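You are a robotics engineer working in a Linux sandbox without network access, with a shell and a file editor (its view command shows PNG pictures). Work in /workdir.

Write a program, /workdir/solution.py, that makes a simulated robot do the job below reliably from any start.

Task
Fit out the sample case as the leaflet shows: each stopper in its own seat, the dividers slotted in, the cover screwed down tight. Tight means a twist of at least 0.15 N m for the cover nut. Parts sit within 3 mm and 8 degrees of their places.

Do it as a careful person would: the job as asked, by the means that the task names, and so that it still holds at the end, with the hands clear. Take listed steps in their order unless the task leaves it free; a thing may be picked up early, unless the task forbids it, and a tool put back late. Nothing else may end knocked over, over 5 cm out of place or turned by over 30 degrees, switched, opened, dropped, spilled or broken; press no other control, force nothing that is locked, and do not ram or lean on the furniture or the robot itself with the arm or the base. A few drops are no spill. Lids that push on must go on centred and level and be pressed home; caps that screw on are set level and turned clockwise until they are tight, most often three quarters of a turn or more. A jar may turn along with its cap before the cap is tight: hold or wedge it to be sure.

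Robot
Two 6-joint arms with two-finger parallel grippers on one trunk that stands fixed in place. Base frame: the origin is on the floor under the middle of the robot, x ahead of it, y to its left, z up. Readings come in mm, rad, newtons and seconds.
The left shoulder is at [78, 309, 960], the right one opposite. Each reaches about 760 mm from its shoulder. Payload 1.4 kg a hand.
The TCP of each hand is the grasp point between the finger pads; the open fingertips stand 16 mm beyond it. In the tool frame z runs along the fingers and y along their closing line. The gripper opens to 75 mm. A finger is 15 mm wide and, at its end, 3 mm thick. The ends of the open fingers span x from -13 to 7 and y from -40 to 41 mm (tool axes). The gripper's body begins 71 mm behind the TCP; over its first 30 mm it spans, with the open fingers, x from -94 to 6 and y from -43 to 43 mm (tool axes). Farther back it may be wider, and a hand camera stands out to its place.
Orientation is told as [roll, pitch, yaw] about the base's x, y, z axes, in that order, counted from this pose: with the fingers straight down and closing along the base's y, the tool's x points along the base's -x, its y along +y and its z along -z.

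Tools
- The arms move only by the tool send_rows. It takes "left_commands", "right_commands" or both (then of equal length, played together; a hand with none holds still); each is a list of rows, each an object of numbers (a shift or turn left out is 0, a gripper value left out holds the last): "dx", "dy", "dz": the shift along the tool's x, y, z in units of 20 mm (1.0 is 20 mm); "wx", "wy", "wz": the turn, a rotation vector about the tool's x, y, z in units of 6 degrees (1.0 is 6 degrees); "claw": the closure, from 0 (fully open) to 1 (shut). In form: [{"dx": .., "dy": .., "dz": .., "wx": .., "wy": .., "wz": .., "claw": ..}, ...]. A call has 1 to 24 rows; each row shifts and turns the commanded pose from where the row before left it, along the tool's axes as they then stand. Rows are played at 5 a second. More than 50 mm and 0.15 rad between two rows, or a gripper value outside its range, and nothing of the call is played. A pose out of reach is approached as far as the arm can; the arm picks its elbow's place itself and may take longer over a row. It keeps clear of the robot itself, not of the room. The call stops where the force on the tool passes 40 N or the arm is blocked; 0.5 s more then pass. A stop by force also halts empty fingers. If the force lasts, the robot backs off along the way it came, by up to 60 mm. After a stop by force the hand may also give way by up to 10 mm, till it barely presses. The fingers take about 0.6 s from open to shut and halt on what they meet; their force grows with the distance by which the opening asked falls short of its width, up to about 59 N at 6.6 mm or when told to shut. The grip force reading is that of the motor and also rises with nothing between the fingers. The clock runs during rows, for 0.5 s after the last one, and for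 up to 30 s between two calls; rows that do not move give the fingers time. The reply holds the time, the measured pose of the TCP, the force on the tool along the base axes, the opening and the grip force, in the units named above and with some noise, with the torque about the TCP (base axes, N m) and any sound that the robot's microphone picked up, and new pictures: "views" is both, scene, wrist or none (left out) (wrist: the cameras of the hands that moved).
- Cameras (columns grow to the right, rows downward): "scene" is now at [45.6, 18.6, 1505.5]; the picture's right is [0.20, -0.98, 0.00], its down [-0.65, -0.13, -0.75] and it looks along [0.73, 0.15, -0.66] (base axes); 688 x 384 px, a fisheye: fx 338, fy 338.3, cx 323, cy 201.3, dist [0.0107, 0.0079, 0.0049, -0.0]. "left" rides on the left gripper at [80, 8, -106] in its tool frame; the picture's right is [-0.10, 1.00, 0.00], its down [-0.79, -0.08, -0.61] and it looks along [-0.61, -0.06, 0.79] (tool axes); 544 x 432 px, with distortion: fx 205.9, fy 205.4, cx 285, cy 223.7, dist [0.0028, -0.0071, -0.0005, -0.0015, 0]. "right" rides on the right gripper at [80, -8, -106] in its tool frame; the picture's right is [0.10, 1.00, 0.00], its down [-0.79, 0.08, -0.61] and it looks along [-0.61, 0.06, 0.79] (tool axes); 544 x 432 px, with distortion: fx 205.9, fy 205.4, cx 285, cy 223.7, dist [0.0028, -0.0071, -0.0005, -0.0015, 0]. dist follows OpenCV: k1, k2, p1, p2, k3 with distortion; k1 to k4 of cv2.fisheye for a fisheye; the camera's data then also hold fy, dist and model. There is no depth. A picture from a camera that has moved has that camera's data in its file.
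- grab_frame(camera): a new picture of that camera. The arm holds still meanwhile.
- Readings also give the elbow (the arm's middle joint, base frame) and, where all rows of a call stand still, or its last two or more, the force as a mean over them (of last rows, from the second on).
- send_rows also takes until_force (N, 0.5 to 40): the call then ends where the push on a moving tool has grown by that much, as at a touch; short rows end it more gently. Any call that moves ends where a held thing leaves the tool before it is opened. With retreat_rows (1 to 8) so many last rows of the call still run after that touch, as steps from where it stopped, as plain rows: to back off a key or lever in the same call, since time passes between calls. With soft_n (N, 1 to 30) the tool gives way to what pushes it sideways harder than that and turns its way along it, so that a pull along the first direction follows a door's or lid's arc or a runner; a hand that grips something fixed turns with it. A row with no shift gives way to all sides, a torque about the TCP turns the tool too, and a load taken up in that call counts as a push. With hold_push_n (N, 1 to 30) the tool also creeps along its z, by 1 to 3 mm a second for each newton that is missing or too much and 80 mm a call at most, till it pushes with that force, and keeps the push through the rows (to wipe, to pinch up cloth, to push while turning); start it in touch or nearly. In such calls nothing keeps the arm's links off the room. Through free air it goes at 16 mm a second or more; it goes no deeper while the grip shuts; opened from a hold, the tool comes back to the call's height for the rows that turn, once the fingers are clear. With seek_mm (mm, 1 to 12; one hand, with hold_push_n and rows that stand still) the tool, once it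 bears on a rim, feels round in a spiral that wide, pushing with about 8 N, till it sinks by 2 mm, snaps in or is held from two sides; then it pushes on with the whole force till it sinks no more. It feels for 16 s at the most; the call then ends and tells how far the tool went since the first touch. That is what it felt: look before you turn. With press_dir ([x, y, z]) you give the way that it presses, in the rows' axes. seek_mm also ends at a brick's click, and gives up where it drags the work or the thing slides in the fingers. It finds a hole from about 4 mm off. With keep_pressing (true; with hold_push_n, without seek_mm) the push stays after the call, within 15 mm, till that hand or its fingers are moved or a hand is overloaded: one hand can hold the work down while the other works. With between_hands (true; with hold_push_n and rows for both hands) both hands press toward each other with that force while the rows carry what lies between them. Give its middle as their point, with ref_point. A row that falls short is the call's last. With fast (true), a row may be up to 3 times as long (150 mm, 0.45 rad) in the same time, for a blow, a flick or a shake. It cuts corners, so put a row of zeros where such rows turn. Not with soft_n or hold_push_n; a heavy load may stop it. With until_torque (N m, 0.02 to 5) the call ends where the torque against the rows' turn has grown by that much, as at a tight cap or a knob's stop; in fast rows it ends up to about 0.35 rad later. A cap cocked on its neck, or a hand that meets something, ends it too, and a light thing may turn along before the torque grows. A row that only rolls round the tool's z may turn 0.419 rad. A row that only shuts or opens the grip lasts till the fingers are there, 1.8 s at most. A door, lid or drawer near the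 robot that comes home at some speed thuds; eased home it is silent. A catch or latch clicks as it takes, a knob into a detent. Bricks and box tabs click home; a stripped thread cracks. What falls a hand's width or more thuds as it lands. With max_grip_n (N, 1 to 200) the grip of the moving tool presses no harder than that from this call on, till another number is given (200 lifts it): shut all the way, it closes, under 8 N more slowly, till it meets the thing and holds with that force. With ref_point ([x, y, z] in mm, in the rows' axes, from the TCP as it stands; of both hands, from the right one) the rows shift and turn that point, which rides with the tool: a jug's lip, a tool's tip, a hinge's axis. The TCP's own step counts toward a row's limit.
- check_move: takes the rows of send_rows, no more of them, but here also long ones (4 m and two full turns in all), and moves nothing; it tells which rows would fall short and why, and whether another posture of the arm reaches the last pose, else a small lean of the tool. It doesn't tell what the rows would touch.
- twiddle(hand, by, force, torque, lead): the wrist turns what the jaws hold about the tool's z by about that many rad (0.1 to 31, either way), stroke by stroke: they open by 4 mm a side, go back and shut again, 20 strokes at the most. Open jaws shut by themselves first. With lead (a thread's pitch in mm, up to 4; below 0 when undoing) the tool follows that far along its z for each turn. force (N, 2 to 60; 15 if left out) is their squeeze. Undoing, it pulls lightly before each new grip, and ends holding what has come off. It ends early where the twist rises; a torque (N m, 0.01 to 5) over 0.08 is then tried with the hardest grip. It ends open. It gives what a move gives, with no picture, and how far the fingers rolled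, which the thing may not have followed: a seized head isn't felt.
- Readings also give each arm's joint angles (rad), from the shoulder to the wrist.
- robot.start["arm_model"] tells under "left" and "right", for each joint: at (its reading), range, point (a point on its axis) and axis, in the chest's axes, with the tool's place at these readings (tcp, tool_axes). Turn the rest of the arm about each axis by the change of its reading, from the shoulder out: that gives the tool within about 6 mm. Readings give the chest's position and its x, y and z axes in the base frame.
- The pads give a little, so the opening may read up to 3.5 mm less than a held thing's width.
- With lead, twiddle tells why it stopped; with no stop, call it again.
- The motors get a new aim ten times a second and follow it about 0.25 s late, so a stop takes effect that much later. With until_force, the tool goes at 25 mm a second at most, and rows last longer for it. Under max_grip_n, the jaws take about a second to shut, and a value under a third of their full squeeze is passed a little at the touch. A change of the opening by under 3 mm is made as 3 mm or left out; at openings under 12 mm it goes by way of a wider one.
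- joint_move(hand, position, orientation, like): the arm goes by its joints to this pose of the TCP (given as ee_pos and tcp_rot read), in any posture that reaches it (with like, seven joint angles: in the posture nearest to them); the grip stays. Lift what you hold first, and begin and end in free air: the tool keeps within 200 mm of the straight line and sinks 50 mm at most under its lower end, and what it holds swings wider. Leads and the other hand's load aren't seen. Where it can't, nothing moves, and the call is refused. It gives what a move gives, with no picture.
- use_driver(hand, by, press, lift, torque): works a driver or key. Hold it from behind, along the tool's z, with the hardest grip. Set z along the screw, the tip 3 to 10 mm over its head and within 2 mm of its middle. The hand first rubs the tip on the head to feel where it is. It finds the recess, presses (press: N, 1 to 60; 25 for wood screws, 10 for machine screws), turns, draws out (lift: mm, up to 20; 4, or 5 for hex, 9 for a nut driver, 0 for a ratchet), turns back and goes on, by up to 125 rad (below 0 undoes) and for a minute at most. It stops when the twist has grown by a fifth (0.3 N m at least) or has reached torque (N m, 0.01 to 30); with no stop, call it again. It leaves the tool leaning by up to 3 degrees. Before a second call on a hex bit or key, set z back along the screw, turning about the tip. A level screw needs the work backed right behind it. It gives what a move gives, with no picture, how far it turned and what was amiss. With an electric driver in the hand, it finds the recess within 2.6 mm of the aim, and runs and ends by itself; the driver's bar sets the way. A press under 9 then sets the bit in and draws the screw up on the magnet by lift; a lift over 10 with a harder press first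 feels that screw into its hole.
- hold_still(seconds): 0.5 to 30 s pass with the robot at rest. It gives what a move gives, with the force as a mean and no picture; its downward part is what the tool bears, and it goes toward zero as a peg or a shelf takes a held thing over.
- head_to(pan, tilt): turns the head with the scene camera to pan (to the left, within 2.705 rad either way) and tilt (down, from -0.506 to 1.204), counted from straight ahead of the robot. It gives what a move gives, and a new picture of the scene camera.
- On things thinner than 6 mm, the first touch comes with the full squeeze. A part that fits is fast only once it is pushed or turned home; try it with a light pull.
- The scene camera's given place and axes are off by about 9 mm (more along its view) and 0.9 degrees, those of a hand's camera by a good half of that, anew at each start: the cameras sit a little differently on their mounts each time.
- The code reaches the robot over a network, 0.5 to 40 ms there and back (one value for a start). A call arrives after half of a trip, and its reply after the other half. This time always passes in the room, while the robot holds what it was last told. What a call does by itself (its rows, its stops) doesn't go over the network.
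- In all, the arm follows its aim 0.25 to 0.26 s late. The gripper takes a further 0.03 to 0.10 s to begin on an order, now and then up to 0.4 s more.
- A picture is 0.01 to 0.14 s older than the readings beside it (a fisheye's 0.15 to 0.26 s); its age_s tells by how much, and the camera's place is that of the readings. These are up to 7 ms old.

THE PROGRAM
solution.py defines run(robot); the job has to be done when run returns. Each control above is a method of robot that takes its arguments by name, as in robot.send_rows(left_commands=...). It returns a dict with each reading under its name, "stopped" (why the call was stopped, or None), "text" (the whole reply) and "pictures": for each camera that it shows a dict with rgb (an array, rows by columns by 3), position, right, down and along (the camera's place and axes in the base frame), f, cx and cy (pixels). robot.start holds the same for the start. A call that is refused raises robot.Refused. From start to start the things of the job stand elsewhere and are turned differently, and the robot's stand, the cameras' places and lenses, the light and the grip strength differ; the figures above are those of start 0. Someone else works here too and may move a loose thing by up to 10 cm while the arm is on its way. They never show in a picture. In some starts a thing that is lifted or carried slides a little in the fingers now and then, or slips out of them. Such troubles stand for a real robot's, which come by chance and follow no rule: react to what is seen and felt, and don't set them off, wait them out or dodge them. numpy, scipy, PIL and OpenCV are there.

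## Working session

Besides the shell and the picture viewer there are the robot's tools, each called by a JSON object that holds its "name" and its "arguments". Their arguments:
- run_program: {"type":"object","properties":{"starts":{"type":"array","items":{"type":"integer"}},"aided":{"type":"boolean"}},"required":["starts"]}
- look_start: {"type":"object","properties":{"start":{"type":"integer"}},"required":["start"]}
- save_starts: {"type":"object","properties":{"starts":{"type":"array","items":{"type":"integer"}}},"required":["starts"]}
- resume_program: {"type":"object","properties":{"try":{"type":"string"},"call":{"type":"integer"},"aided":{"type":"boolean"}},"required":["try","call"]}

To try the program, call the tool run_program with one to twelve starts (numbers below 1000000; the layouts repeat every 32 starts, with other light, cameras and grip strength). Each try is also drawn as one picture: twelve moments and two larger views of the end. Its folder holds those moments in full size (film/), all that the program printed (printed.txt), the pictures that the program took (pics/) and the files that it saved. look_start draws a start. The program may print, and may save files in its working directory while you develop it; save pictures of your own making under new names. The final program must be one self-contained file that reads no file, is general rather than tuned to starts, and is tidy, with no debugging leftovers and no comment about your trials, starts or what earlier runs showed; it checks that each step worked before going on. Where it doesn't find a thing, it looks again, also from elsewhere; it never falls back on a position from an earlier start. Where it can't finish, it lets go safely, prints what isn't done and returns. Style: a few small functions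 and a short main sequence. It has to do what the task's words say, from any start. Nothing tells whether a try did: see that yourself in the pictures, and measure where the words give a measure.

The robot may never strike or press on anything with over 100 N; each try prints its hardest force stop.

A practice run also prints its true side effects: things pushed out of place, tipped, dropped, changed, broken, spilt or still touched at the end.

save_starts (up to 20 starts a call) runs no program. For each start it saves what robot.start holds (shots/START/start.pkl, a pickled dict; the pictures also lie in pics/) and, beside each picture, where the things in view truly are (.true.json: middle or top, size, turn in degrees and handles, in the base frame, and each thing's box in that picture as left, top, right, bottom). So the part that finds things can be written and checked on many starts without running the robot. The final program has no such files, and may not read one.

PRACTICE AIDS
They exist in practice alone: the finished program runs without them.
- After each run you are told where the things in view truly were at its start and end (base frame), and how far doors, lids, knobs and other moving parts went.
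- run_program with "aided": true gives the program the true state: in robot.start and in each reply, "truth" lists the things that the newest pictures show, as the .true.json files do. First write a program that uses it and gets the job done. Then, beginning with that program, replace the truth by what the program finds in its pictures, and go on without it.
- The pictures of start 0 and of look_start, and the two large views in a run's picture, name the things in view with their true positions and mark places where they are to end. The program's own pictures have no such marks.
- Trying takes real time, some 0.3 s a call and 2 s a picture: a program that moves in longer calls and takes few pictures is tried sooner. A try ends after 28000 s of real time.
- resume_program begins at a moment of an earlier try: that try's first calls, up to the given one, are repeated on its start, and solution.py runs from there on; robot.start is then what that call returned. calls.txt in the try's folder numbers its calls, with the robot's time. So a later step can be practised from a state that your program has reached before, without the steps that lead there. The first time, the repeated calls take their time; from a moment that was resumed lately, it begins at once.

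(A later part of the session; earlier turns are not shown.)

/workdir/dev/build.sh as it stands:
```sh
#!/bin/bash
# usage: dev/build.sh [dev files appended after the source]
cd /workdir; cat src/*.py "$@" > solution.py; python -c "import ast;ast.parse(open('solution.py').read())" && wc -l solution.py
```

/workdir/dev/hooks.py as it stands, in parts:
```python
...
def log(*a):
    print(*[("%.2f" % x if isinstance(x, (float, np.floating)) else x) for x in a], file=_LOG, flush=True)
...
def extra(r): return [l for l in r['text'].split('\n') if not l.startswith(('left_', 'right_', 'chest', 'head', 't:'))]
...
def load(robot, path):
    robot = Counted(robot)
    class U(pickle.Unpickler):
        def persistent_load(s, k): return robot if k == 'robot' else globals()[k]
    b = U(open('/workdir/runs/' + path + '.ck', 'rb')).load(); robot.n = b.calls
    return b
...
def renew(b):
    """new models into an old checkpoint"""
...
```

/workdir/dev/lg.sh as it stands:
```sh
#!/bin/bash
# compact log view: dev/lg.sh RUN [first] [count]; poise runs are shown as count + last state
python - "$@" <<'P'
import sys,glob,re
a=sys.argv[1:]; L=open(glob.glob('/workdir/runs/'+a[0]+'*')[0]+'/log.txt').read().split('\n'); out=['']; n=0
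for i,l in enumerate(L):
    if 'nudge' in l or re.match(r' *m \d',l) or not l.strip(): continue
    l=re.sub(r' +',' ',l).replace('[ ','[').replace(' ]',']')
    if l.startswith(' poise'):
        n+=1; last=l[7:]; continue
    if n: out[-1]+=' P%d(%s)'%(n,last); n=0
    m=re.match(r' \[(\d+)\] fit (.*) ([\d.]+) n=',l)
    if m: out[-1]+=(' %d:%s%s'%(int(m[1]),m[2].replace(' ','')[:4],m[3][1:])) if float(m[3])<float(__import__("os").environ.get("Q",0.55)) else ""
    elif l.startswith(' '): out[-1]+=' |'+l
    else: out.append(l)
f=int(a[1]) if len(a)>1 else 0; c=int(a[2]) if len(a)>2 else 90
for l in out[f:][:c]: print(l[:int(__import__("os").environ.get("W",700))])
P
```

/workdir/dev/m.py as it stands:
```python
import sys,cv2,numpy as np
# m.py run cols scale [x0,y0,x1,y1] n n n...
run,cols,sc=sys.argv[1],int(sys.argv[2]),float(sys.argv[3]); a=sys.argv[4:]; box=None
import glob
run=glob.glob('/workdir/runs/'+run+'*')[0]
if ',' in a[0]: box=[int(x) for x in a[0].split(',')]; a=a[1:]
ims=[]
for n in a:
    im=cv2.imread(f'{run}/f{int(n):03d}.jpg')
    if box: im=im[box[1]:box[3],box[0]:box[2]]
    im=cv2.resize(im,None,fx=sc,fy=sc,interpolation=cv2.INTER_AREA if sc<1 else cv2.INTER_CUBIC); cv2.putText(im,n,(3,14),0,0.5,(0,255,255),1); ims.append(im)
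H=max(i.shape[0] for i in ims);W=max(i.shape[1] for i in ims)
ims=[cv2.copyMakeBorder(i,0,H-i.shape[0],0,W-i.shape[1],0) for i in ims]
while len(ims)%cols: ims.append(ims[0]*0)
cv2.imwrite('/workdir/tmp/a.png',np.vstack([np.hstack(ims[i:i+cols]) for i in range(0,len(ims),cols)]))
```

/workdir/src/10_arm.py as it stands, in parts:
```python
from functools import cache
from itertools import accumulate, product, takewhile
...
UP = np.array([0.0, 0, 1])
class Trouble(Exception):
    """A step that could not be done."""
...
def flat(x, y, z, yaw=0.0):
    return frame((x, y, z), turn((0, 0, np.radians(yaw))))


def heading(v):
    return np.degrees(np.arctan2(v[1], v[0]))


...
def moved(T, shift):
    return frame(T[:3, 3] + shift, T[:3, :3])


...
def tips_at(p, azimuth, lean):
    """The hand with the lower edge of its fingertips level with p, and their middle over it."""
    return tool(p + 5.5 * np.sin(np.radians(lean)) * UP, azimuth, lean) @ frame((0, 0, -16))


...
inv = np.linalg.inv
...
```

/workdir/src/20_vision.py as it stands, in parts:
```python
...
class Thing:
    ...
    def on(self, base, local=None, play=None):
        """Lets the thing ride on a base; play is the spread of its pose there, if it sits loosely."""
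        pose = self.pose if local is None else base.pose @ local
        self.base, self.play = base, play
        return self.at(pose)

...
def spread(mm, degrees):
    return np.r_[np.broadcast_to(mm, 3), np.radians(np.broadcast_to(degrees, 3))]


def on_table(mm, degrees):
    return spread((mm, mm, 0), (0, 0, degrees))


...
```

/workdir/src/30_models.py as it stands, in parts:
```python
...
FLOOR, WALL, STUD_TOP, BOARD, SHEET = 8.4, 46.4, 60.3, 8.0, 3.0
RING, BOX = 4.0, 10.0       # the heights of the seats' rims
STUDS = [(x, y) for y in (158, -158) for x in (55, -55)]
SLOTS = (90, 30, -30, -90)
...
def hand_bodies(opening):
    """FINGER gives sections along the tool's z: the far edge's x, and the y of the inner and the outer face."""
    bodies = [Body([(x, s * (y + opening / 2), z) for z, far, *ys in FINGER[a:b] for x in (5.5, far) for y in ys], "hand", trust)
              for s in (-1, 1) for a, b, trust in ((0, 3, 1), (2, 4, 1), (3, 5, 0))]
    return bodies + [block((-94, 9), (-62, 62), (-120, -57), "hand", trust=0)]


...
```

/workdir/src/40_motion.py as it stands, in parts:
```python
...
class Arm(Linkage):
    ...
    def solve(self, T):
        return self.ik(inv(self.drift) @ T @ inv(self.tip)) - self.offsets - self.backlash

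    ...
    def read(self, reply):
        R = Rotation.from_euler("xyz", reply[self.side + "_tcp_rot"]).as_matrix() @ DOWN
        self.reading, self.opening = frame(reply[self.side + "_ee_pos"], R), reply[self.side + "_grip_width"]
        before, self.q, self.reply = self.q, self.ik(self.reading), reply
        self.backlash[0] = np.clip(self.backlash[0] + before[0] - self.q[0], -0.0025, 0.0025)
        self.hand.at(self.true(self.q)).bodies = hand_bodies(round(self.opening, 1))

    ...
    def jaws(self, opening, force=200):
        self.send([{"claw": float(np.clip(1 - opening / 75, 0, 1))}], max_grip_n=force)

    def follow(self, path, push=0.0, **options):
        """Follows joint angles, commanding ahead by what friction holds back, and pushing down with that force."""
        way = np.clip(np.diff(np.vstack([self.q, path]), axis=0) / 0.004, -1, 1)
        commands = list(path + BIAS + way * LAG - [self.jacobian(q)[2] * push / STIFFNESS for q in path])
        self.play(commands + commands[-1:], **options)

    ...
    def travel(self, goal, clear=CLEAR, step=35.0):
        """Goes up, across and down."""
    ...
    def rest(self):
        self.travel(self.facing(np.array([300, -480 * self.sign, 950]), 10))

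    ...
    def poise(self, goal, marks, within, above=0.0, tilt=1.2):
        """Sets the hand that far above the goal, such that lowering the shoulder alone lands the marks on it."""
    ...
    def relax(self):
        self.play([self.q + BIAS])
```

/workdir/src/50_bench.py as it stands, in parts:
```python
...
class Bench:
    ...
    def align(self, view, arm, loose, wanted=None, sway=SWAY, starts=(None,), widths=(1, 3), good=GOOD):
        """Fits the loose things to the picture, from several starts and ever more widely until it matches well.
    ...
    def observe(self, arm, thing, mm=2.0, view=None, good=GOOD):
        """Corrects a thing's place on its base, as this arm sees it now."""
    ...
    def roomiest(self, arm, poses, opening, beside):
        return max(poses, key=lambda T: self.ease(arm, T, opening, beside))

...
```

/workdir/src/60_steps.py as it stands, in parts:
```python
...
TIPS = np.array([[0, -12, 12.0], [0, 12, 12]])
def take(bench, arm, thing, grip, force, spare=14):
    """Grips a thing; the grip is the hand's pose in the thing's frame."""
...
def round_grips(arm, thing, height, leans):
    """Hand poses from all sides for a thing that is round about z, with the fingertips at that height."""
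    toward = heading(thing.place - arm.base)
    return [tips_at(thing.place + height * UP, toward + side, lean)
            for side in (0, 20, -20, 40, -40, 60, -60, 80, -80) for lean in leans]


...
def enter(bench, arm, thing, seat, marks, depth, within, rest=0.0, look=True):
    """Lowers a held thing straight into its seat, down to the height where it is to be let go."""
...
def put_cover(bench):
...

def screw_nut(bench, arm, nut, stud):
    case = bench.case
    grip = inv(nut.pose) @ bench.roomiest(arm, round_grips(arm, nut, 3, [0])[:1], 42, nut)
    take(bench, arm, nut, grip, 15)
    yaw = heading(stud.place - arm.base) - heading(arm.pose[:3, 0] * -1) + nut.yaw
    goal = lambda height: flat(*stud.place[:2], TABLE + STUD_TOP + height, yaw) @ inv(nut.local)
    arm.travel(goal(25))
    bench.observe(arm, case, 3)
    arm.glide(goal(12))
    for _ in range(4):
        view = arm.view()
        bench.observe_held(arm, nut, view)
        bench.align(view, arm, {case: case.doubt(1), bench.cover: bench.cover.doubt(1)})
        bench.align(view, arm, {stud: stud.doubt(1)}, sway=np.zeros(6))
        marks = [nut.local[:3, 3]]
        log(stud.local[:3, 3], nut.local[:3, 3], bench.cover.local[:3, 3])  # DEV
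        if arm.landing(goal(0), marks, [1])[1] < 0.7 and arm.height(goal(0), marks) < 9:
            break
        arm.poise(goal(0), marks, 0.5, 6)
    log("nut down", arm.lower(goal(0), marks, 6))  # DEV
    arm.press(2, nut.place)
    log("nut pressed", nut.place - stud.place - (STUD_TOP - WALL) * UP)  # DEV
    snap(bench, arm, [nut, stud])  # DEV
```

```bash
cd /workdir && python - <<'P'
p='src/60_steps.py'; s=open(p).read()
a=s.index('def screw_nut(')
s=s[:a]+'''def azimuth(arm, nut):
    """How far the upright hand is turned, counted from the line between the shoulder and the nut."""
    return (heading(-arm.pose[:3, 0]) - heading(nut.place - arm.base) + 180) % 360 - 180


def start_nut(bench, arm, nut, stud):
    case = bench.case
    if nut.base is not arm.hand:
        take(bench, arm, nut, inv(nut.pose) @ bench.roomiest(arm, round_grips(arm, nut, 3, range(0, 45, 4)), 42, nut), 15)
    seat = moved(stud.local, (STUD_TOP - WALL - 4) * UP) @ flat(0, 0, 0, heading(stud.place - arm.base) - case.yaw
                                                                 - heading(-arm.pose[:3, 0]) + nut.yaw)
    arm.travel(moved(case.pose @ seat @ inv(nut.local), 30 * UP))
    bench.observe(arm, case, 3)
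    enter(bench, arm, nut, seat, [(0, 0, 0)], 4, 0.7)
    nut.on(stud, flat(0, 0, nut.place[2] - stud.place[2]))


def twist_nut(arm, nut, degrees, step, **options):
    """Turns the gripped nut clockwise. Tells whether nothing stopped it."""
    grip, turns = inv(nut.pose) @ arm.pose, np.linspace(0, -degrees, int(degrees / step) + 2)[1:]
    try:
        arm.follow(np.array([arm.solve(nut.pose @ flat(0, 0, 0, yaw) @ grip) for yaw in turns]), push=2, **options)
    except Trouble as why:
        log(" ", why)  # DEV
        return False
    return True


def grip_nut(bench, arm, nut, side, force):
    """Opens, swings back over the nut, and grips it anew."""
    hand = lambda side, height: tips_at(nut.place + height * UP, heading(nut.place - arm.base) + side, 0)
    arm.relax()
    arm.jaws(48)
    sides = np.linspace(azimuth(arm, nut), side, int(abs(side - azimuth(arm, nut)) / 7.5) + 2)
    arm.follow(np.array([arm.solve(hand(s, 12)) for s in sides] + [arm.solve(hand(side, h)) for h in (9, 6, 4)]))
    view = arm.view()
    bench.observe(arm, bench.case, view=view, good=0.3)
    if not bench.align(view, arm, {nut: spread((0.3, 0.3, 1.5), 0)}, sway=np.zeros(6), good=0.3):
        raise Trouble("the nut isn't on its stud")
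    arm.poise(hand(side, 3.5), TIPS, 1.8, tilt=2)
    nut.local[:2, 3] = 0
    arm.jaws(0, force)
    arm.relax()
    log(" nut %.2f" % nut.local[2, 3], arm.opening, arm.reply["t"])  # DEV
'''
open(p,'w').write(s)
P
cat > dev/x7.py <<'P'
def main(robot):
    b=renew(load(robot,'018_start0/drawn'))
    for a in b.arms: a.hand.bodies=hand_bodies(round(a.opening,1))
    put_cover(b); b.left.rest()
    for a,nut,stud in ((b.left,b.nuts[0],b.studs[0]),(b.right,b.nuts[2],b.studs[3])):
        log('NUT'); start_nut(b,a,nut,stud); M=lambda: a.reply[a.side+'_moment'][2]
        for k in range(22):
            free=twist_nut(a,nut,azimuth(a,nut)+102,7.5,until_torque=0.06)
            log('stroke',k,free,azimuth(a,nut),M())
            if not free and nut.local[2,3]<5.8: break
            grip_nut(b,a,nut,102,15)
        grip_nut(b,a,nut,60,200); y0=azimuth(a,nut); grip=inv(nut.pose)@a.pose; o=[]
        for k in range(1,80):
            a.follow(np.array([a.solve(nut.pose@flat(0,0,0,-1.5*k)@grip)]),push=2)
            o.append('%.1f:%.1f:%.2f'%(1.5*k,y0-azimuth(a,nut),M()))
            if a.reply.get('sound'): o.append(str(a.reply['sound']))
            if abs(M())>0.55: break
        log('T',*o); log(extra(a.reply))
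        grip_nut(b,a,nut,60,200); log('case',b.case.place,b.case.yaw); y0=azimuth(a,nut); grip=inv(nut.pose)@a.pose; o=[]
        for k in range(1,12):
            a.follow(np.array([a.solve(nut.pose@flat(0,0,0,-0.7*k)@grip)]),push=2)
            o.append('%.1f:%.1f:%.2f'%(0.7*k,y0-azimuth(a,nut),M()))
            if abs(M())>0.5: break
        log('T2',*o)
        a.relax(); a.jaws(48); a.rest()
P
dev/build.sh dev/hooks.py dev/x7.py
```

```text
1504 solution.py
```

{"name": "resume_program", "arguments": {"try": "018_start0", "call": 171, "aided": true}}

```text
start 0: the program ran to its end; ended at 709 s after 305 calls; force stops 0; side effects: none; picture: runs/037_start0/film.png
truly, at the start (base frame, mm): sample case middle [582.0, 12.0, 770.0], turned -90.0 degrees; long wine cork middle [457.0, -399.0, 760.0], turned -95.0 degrees; natural wine cork middle [470.0, -246.0, 760.0], turned -95.0 degrees; fat sparkling cork middle [452.0, -450.0, 763.0], turned -95.0 degrees; dark granule cork middle [465.0, -297.0, 759.0], turned -95.0 degrees; short wine cork middle [461.0, -348.0, 759.0], turned -95.0 degrees; plastic-top stopper middle [533.0, -354.0, 764.0], turned -95.0 degrees; wood-top stopper middle [524.0, -456.0, 765.0], turned -95.0 degrees; jar bung middle [542.0, -253.0, 760.0], turned -95.0 degrees; metal-top stopper middle [537.0, -303.0, 764.0], turned -95.0 degrees; tapered flask cork middle [528.0, -405.0, 764.0], turned -95.0 degrees; long divider middle [705.0, -27.0, 766.0], turned -88.0 degrees; short divider middle [642.0, -307.0, 766.0], turned -118.0 degrees; short divider middle [673.0, -324.0, 766.0], turned -118.0 degrees; short divider middle [705.0, -341.0, 766.0], turned -118.0 degrees; short divider middle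 [737.0, -358.0, 766.0], turned -118.0 degrees
truly, at the end (base frame, mm): sample case middle [444.0, -1.0, 770.0], turned -93.0 degrees; long wine cork middle [457.0, -399.0, 760.0], turned -95.0 degrees; natural wine cork middle [470.0, -246.0, 760.0], turned -95.0 degrees; fat sparkling cork middle [452.0, -450.0, 763.0], turned -95.0 degrees; dark granule cork middle [465.0, -297.0, 759.0], turned -95.0 degrees; short wine cork middle [461.0, -348.0, 759.0], turned -95.0 degrees; plastic-top stopper middle [533.0, -354.0, 764.0], turned -95.0 degrees; wood-top stopper middle [524.0, -456.0, 765.0], turned -95.0 degrees; jar bung middle [542.0, -253.0, 760.0], turned -95.0 degrees; metal-top stopper middle [537.0, -303.0, 764.0], turned -95.0 degrees; tapered flask cork middle [528.0, -405.0, 764.0], turned -95.0 degrees; long divider middle [705.0, -27.0, 766.0], turned -88.0 degrees; short divider middle [642.0, -307.0, 766.0], turned -118.0 degrees; short divider middle [673.0, -324.0, 766.0], turned -118.0 degrees; short divider middle [705.0, -341.0, 766.0], turned -118.0 degrees; short divider middle [737.0, -358.0, 766.0], turned -118.0 degrees
CRASH
```

```bash
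cd /workdir; Q=0.35 W=1300 dev/lg.sh 037
```

```text
 P6(0.14 0.66 h -0.9) P3(0.35 0.59 h -0.4) | gripped 15.80 [0.14 -0.16 -0.18] P16(1.87 0.52 h 4.4) | entered -11.44 | seated [0.19 0.25 0.77]
cover [0.19 0.25 47.17] -0.07
NUT P2(0.52 0.49 h -0.5) | gripped 24.90 [0.9 0.9 2.39] P5(0.15 0.86 h 6.5) | entered -4.08 | seated [-0.04 -0.07 0.98]
stroke 0 True -101.35 0.08 P4(0.75 0.89 h -0.2) | nut 10.72 24.40 339.60
stroke 1 True -101.50 0.04 P3(0.98 1.08 h 0.4) | nut 10.54 24.20 364.70
stroke 2 True -101.06 0.05 P5(0.18 1.39 h -0.2) | nut 10.41 24.40 390.90
stroke 3 True -101.42 0.05 P3(0.32 1.03 h -0.2) | nut 10.27 24.60 416.10
stroke 4 True -101.20 0.09 P2(1.04 1.37 h 0.9) | nut 10.17 24.40 441.10
stroke 5 True -101.36 0.09 P3(0.16 0.89 h 0.1) | nut 10.05 24.40 467.20
stroke 6 True -101.32 0.10 P2(0.82 0.88 h 0.4) | nut 9.87 24.60 487.90
stroke 7 True -101.05 0.05 P2(1.40 1.09 h 0.3) | nut 9.78 24.60 510.70
stroke 8 True -100.99 0.02 P4(0.46 0.95 h 0.8) | nut 9.59 24.20 536.70
stroke 9 True -101.24 0.05 P3(0.75 0.32 h -1.1) | nut 9.18 24.40 563.00
stroke 10 True -101.05 0.04 P2(0.54 0.95 h -0.1) | nut 8.79 24.40 586.90 | the left arm was stopped: stopped in row 7 (left hand): the torque grew by the amount asked; the commanded pose is now the measured one
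stroke 11 False 66.11 0.08 P6(0.43 1.20 h 0.6) | nut 8.58 24.20 603.10 | the left arm was stopped: stopped in row 3 (left hand): the torque grew by the amount asked; the commanded pose is now the measured one
stroke 12 False 98.43 0.06 P2(0.95 1.39 h -1.1) | nut 8.40 24.20 612.60 | the left arm was stopped: stopped in row 3 (left hand): the torque grew by the amount asked; the commanded pose is now the measured one
stroke 13 False 99.44 0.00 P2(1.47 1.09 h 1.2) | nut 8.29 24.20 622.10 | the left arm was stopped: stopped in row 3 (left hand): the torque grew by the amount asked; the commanded pose is now the measured one
stroke 14 False 99.08 0.04 P2(0.53 1.28 h 0.1) | nut 8.17 24.20 631.60 | the left arm was stopped: stopped in row 2 (left hand): the torque grew by the amount asked; the commanded pose is now the measured one
stroke 15 False 99.38 -0.02 P2(0.63 1.27 h -0.0) | nut 8.03 24.20 641.20 | the left arm was stopped: stopped in row 3 (left hand): the torque grew by the amount asked; the commanded pose is now the measured one
stroke 16 False 98.79 0.08 P2(0.73 0.98 h 0.0) | nut 7.96 24.20 650.80 | the left arm was stopped: stopped in row 2 (left hand): the torque grew by the amount asked; the commanded pose is now the measured one
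stroke 17 False 99.43 0.06 P6(0.58 0.89 h -1.1) | nut 7.88 24.20 664.70 | the left arm was stopped: stopped in row 2 (left hand): the torque grew by the amount asked; the commanded pose is now the measured one
stroke 18 False 99.31 0.09 P1(1.56 0.94 h 0.8) | nut 7.84 24.20 673.00 | the left arm was stopped: stopped in row 2 (left hand): the torque grew by the amount asked; the commanded pose is now the measured one
stroke 19 False 99.08 0.01 P2(0.66 0.75 h -0.0) | nut 7.80 24.20 682.70 | the left arm was stopped: stopped in row 2 (left hand): the torque grew by the amount asked; the commanded pose is now the measured one
stroke 20 False 99.39 0.07 P4(0.53 0.69 h 0.8) | nut 7.75 24.20 694.40 | the left arm was stopped: stopped in row 3 (left hand): the torque grew by the amount asked; the commanded pose is now the measured one
stroke 21 False 98.75 0.08 P3(0.75 0.26 h 1.1) | nut 7.78 24.20 705.00 87:case.28 88:case.27 89:case.02 90:case.21 91:case.22 92:case.28 93:case.00 94:case.02
CRASH  | try: main(robot) | ~~~~^^^^^^^ | File "solution.py", line 1491, in main | grip_nut(b,a,nut,60,200); y0=azimuth(a,nut); grip=inv(nut.pose)@a.pose; o=[] | ~~~~~~~~^^^^^^^^^^^^^^^^ | File "solution.py", line 1398, in grip_nut | bench.observe(arm, bench.case, view=view, good=0.3) | ~~~~~~~~~~~~~^^^^^^^^^^^^^^^^^^^^^^^^^^^^^^^^^^^^^^ | File "solution.py", line 847, in observe | raise Trouble(f"the {thing.name} isn't where it was")
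<run_path>.Trouble: the case isn't where it was
```

```bash
cd /workdir && grep -E 'fit' runs/037*/log.txt | tail -22 | sed 's/  */ /g' | paste -sd'|' | cut -c1-900; python dev/m.py 037 2 0.62 100,150,1000,864 85 86 87 21
```

```text
 [073] fit case 0.54 n=147| [074] fit cover nut 0.96 n=43| [075] fit case 0.53 n=150| [076] fit case 0.52 n=151| [077] fit cover nut 0.93 n=42| [078] fit case 0.53 n=148| [079] fit case 0.52 n=149| [080] fit cover nut 0.88 n=43| [081] fit case 0.54 n=151| [082] fit case 0.54 n=151| [083] fit cover nut 0.93 n=42| [084] fit case 0.53 n=151| [085] fit case 0.53 n=151| [086] fit cover nut 0.93 n=43| [087] fit case 0.28 n=142| [088] fit case 0.27 n=142| [089] fit case 0.02 n=139| [090] fit case 0.21 n=132| [091] fit case 0.22 n=141| [092] fit case 0.28 n=143| [093] fit case 0.00 n=151| [094] fit case 0.02 n=121
```

View /workdir/tmp/a.png

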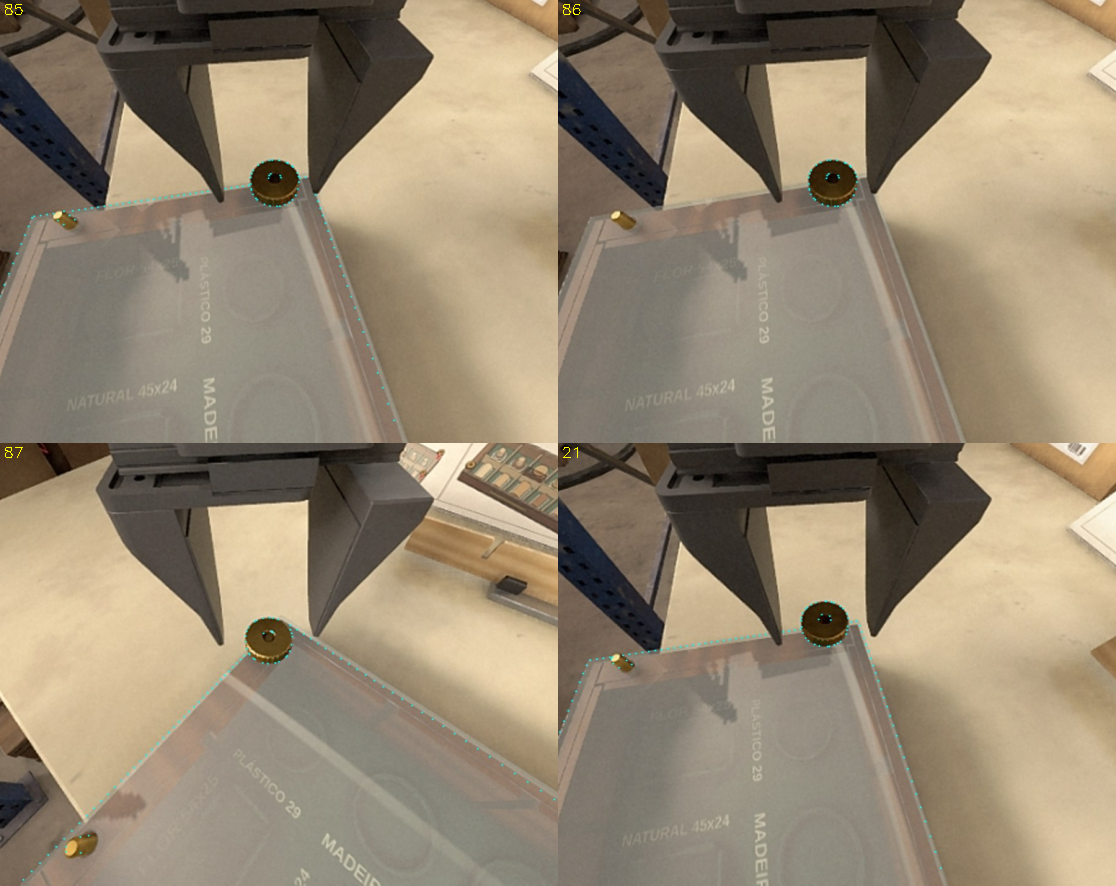

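```bash
cd /workdir && python - <<'P'
p='src/60_steps.py'; s=open(p).read()
old=s[s.index("    view = arm.view()\n    bench.observe(arm, bench.case, view=view, good=0.3)\n    if not bench.align(view, arm, {nut:"):s.index("    arm.jaws(0, force)\n    arm.relax()\n    log(\" nut")]
s=s.replace(old,'''    if not bench.align(arm.view(), arm, {bench.case: on_table(2, 0)}, [nut], np.zeros(6)):
        raise Trouble("the nut isn't on its stud")
    arm.poise(hand(side, 3.5), TIPS, 2.0, tilt=2)
''')
old=s[s.index("def twist_nut("):s.index("def grip_nut(")]
s=s.replace(old,'''def twist_nut(arm, nut, degrees, step, **options):
    """Turns the gripped nut clockwise. Tells whether nothing stopped it."""
    grip, turns = inv(nut.pose) @ arm.pose, np.linspace(0, -degrees, int(degrees / step) + 2)[1:]
    start = azimuth(arm, nut)
    with suppress(Trouble):
        arm.follow(np.array([arm.solve(nut.pose @ flat(0, 0, 0, yaw) @ grip) for yaw in turns]), push=2, **options)
    nut.local[2, 3] = max(nut.local[2, 3] - PITCH * (start - azimuth(arm, nut)) / 360, SHEET)
    return start - azimuth(arm, nut) > degrees - 4


''')
s=s.replace("nut.on(stud, flat(0, 0, nut.place[2] - stud.place[2]))","nut.on(stud, flat(0, 0, STUD_TOP - WALL - 4.5))")
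open(p,'w').write(s)
p='src/10_arm.py'; s=open(p).read()
s=s.replace("from functools import cache","from contextlib import suppress\nfrom functools import cache")
open(p,'w').write(s)
p='src/30_models.py'; s=open(p).read()
s=s.replace("STUDS = [","PITCH = 0.8                 # of the studs' thread\nSTUDS = [")
open(p,'w').write(s)
p='dev/x7.py'; s=open(p).read()
s=s.replace("if not free and nut.local[2,3]<5.8: break","if not free: break")
open(p,'w').write(s)
P
dev/build.sh dev/hooks.py dev/x7.py
```

```text
1502 solution.py
```

{"name": "resume_program", "arguments": {"try": "018_start0", "call": 171, "aided": true}}

```text
start 0: the program ran to its end; ended at 1001 s after 450 calls; force stops 0; side effects: none; picture: runs/038_start0/film.png
truly, at the start (base frame, mm): sample case middle [582.0, 12.0, 770.0], turned -90.0 degrees; long wine cork middle [457.0, -399.0, 760.0], turned -95.0 degrees; natural wine cork middle [470.0, -246.0, 760.0], turned -95.0 degrees; fat sparkling cork middle [452.0, -450.0, 763.0], turned -95.0 degrees; dark granule cork middle [465.0, -297.0, 759.0], turned -95.0 degrees; short wine cork middle [461.0, -348.0, 759.0], turned -95.0 degrees; plastic-top stopper middle [533.0, -354.0, 764.0], turned -95.0 degrees; wood-top stopper middle [524.0, -456.0, 765.0], turned -95.0 degrees; jar bung middle [542.0, -253.0, 760.0], turned -95.0 degrees; metal-top stopper middle [537.0, -303.0, 764.0], turned -95.0 degrees; tapered flask cork middle [528.0, -405.0, 764.0], turned -95.0 degrees; long divider middle [705.0, -27.0, 766.0], turned -88.0 degrees; short divider middle [642.0, -307.0, 766.0], turned -118.0 degrees; short divider middle [673.0, -324.0, 766.0], turned -118.0 degrees; short divider middle [705.0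, -341.0, 766.0], turned -118.0 degrees; short divider middle [737.0, -358.0, 766.0], turned -118.0 degrees
truly, at the end (base frame, mm): sample case middle [437.0, 1.0, 770.0], turned -101.0 degrees; long wine cork middle [457.0, -399.0, 760.0], turned -95.0 degrees; natural wine cork middle [470.0, -246.0, 760.0], turned -95.0 degrees; fat sparkling cork middle [452.0, -450.0, 763.0], turned -95.0 degrees; dark granule cork middle [465.0, -297.0, 759.0], turned -95.0 degrees; short wine cork middle [461.0, -348.0, 759.0], turned -95.0 degrees; plastic-top stopper middle [533.0, -354.0, 764.0], turned -95.0 degrees; wood-top stopper middle [524.0, -456.0, 765.0], turned -95.0 degrees; jar bung middle [542.0, -253.0, 760.0], turned -95.0 degrees; metal-top stopper middle [537.0, -303.0, 764.0], turned -95.0 degrees; tapered flask cork middle [528.0, -405.0, 764.0], turned -95.0 degrees; long divider middle [705.0, -27.0, 766.0], turned -88.0 degrees; short divider middle [642.0, -307.0, 766.0], turned -118.0 degrees; short divider middle [673.0, -324.0, 766.0], turned -118.0 degrees; short divider middle [705.0, -341.0, 766.0], turned -118.0 degrees; short divider middle [737.0, -358.0, 766.0], turned -118.0 degrees
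```

```bash
cd /workdir; Q=0.5 W=1500 dev/lg.sh 038 | cut -c1-1500 | sed 's/ | nut/ n/'
```

```text
 P6(0.20 0.27 h -0.8) | gripped 15.80 [1.16 -0.33 1.03] P7(0.81 0.23 h 3.6) | entered -11.61 | seated [-0.23 0.89 0.7]
cover [-0.23 0.89 47.1] -0.13
NUT P2(0.39 0.35 h -0.8) P3(0.30 0.21 h -0.2) | gripped 24.90 [-0.3 -0.43 0.33] 15:case.46 16:case.46 P4(0.40 0.61 h 6.6) | entered -4.45 | seated [0.07 -0.84 0.82]
stroke 0 True -101.12 0.06 P2(0.67 1.82 h 0.3) n 9.18 24.40 323.20
stroke 1 True -101.08 0.03 P4(0.65 1.26 h 0.8) n 8.72 24.20 349.90
stroke 2 True -101.07 0.05 P9(1.81 1.27 h 0.9) n 8.27 24.40 382.50
stroke 3 True -101.16 0.05 P3(0.46 1.68 h -1.0) n 7.82 24.60 408.00
stroke 4 True -101.13 0.01 P3(0.57 1.20 h -0.8) n 7.37 24.40 433.10
stroke 5 True -101.20 0.03 P4(0.44 1.47 h 0.6) n 6.92 24.40 459.90
stroke 6 True -101.28 0.04 P3(0.12 1.22 h 0.1) n 6.47 24.40 484.60
stroke 7 True -101.17 0.08 P2(1.24 1.47 h -0.5) n 6.01 24.60 509.80
stroke 8 True -101.45 0.05 P2(0.32 1.18 h 0.4) n 5.56 24.40 533.20
stroke 9 True -101.21 0.05 P4(0.34 1.39 h 1.1) n 5.11 24.20 559.40
stroke 10 True -101.20 0.07 P3(0.62 0.98 h 0.4) n 4.66 24.40 585.30
stroke 11 False 65.08 0.06 P2(1.21 0.70 h 0.8) n 4.58 24.20 594.60
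T 1.5:0.7:0.14 3.0:2.3:0.19 4.5:3.1:0.17 6.0:4.2:0.19 7.5:6.0:0.22 9.0:7.1:0.23 10.5:8.9:0.26 12.0:9.8:0.32 13.5:11.7:0.31 15.0:12.8:0.32 16.5:14.1:0.36 18.0:15.9:0.36 19.5:17.2:0.27 21.0:19.1:0.23 22.5:21.3:0.17 24.0:23.1:0.12 25.5:24.6:0.13 27.0:25.8:0.19 28.5:26.7:0.20 30.0:28.3:0.20 31.5:29.4:0.35 33.0:30.2:0.36 34.5:31.8:0.39 36.0:33.0:0.47 37.5:34.4:0.46 39.0:35.7:0.46 40.5:37.4:0.50 42.0:38.6:0.53 43.5:39.9:0.54 45.0:42.8:0.32 46.5:43.3:0.52 48.0:45.9:0.37 49.5:46.3:0.42 51.0:47.4:0.56
["left joints allow a turn about the tool's z of: [2.269, -1.92]"] P2(0.72 0.31 h -0.7) n 4.58 24.20 633.40
case [440.95 7.46 740.] -1.78
T2 0.7:0.1:0.11 1.4:0.3:0.20 2.1:0.4:0.30 2.8:0.6:0.33 3.5:1.2:0.35 4.2:1.9:0.35 4.9:2.6:0.32 5.6:3.2:0.30 6.3:4.2:0.29 7.0:5.1:0.31 7.7:5.8:0.30
NUT P4(0.85 0.64 h -0.4) | gripped 24.20 [0.65 -0.32 0.82] 38:case.12 P5(0.32 1.07 h 4.4) | entered -5.32 | seated [0.17 -0.09 -1.16]
stroke 0 True -100.84 0.03 P2(0.84 1.29 h -0.3) n 9.19 24.40 694.30
stroke 1 True -100.87 0.03 P7(0.81 1.27 h 0.1) n 8.74 24.60 723.50
stroke 2 True -101.02 0.06 P2(0.44 1.26 h 0.9) n 8.29 24.40 747.90
stroke 3 True -100.81 0.06 P2(1.82 1.35 h -0.1) n 7.84 24.20 771.50
stroke 4 True -100.72 0.05 P4(1.60 1.43 h 0.2) n 7.39 24.40 797.00
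stroke 5 True -100.93 0.06 P2(0.66 1.37 h 0.6) n 6.94 24.60 820.50
stroke 6 True -100.78 0.00 P2(1.83 1.65 h -0.4) n 6.49 24.20 844.90
stroke 7 True -100.61 0.05 P2(0.51 1.10 h -0.0) n 6.04 24.40 869.10
stroke 8 True -101.22 0.03 P2(0.47 1.44 h 0.4) n 5.59 24.60 892.80
stroke 9 True -100.81 0.07 P3(0.70 1.21 h 1.0) n 5.14 24.60 917.90
stroke 10 True -101.12 0.07 P3(1.05 1.44 h -0.5) n 4.68 24.20 943.80
stroke 11 False 64.75 -0.06 P3(0.28 0.59 h 0.6) n 4.60 23.80 954.60
T 1.5:0.5:0.07 3.0:2.2:0.10 4.5:3.4:0.15 6.0:4.8:0.16 7.5:6.1:0.19 9.0:7.6:0.20 10.5:8.8:0.19 12.0:10.4:0.21 13.5:11.5:0.27 15.0:12.8:0.22 16.5:14.4:0.30 18.0:15.7:0.31 19.5:17.3:0.34 21.0:18.5:0.34 22.5:19.7:0.39 24.0:21.5:0.39 25.5:22.4:0.39 27.0:23.7:0.43 28.5:25.4:0.46 30.0:26.5:0.50 31.5:27.9:0.45 33.0:29.2:0.53 34.5:32.4:0.32 36.0:32.7:0.41 37.5:33.6:0.56
["right joints allow a turn about the tool's z of: [2.443, -1.745]"] P2(0.45 1.70 h -1.1) n 4.60 23.80 985.10
case [424.99 11.15 740.] -6.72
T2 0.7:0.1:0.09 1.4:0.2:0.16 2.1:0.4:0.22 2.8:0.6:0.37 3.5:0.9:0.38 4.2:1.5:0.45 4.9:1.9:0.47 5.6:2.4:0.46 6.3:3.1:0.52
```

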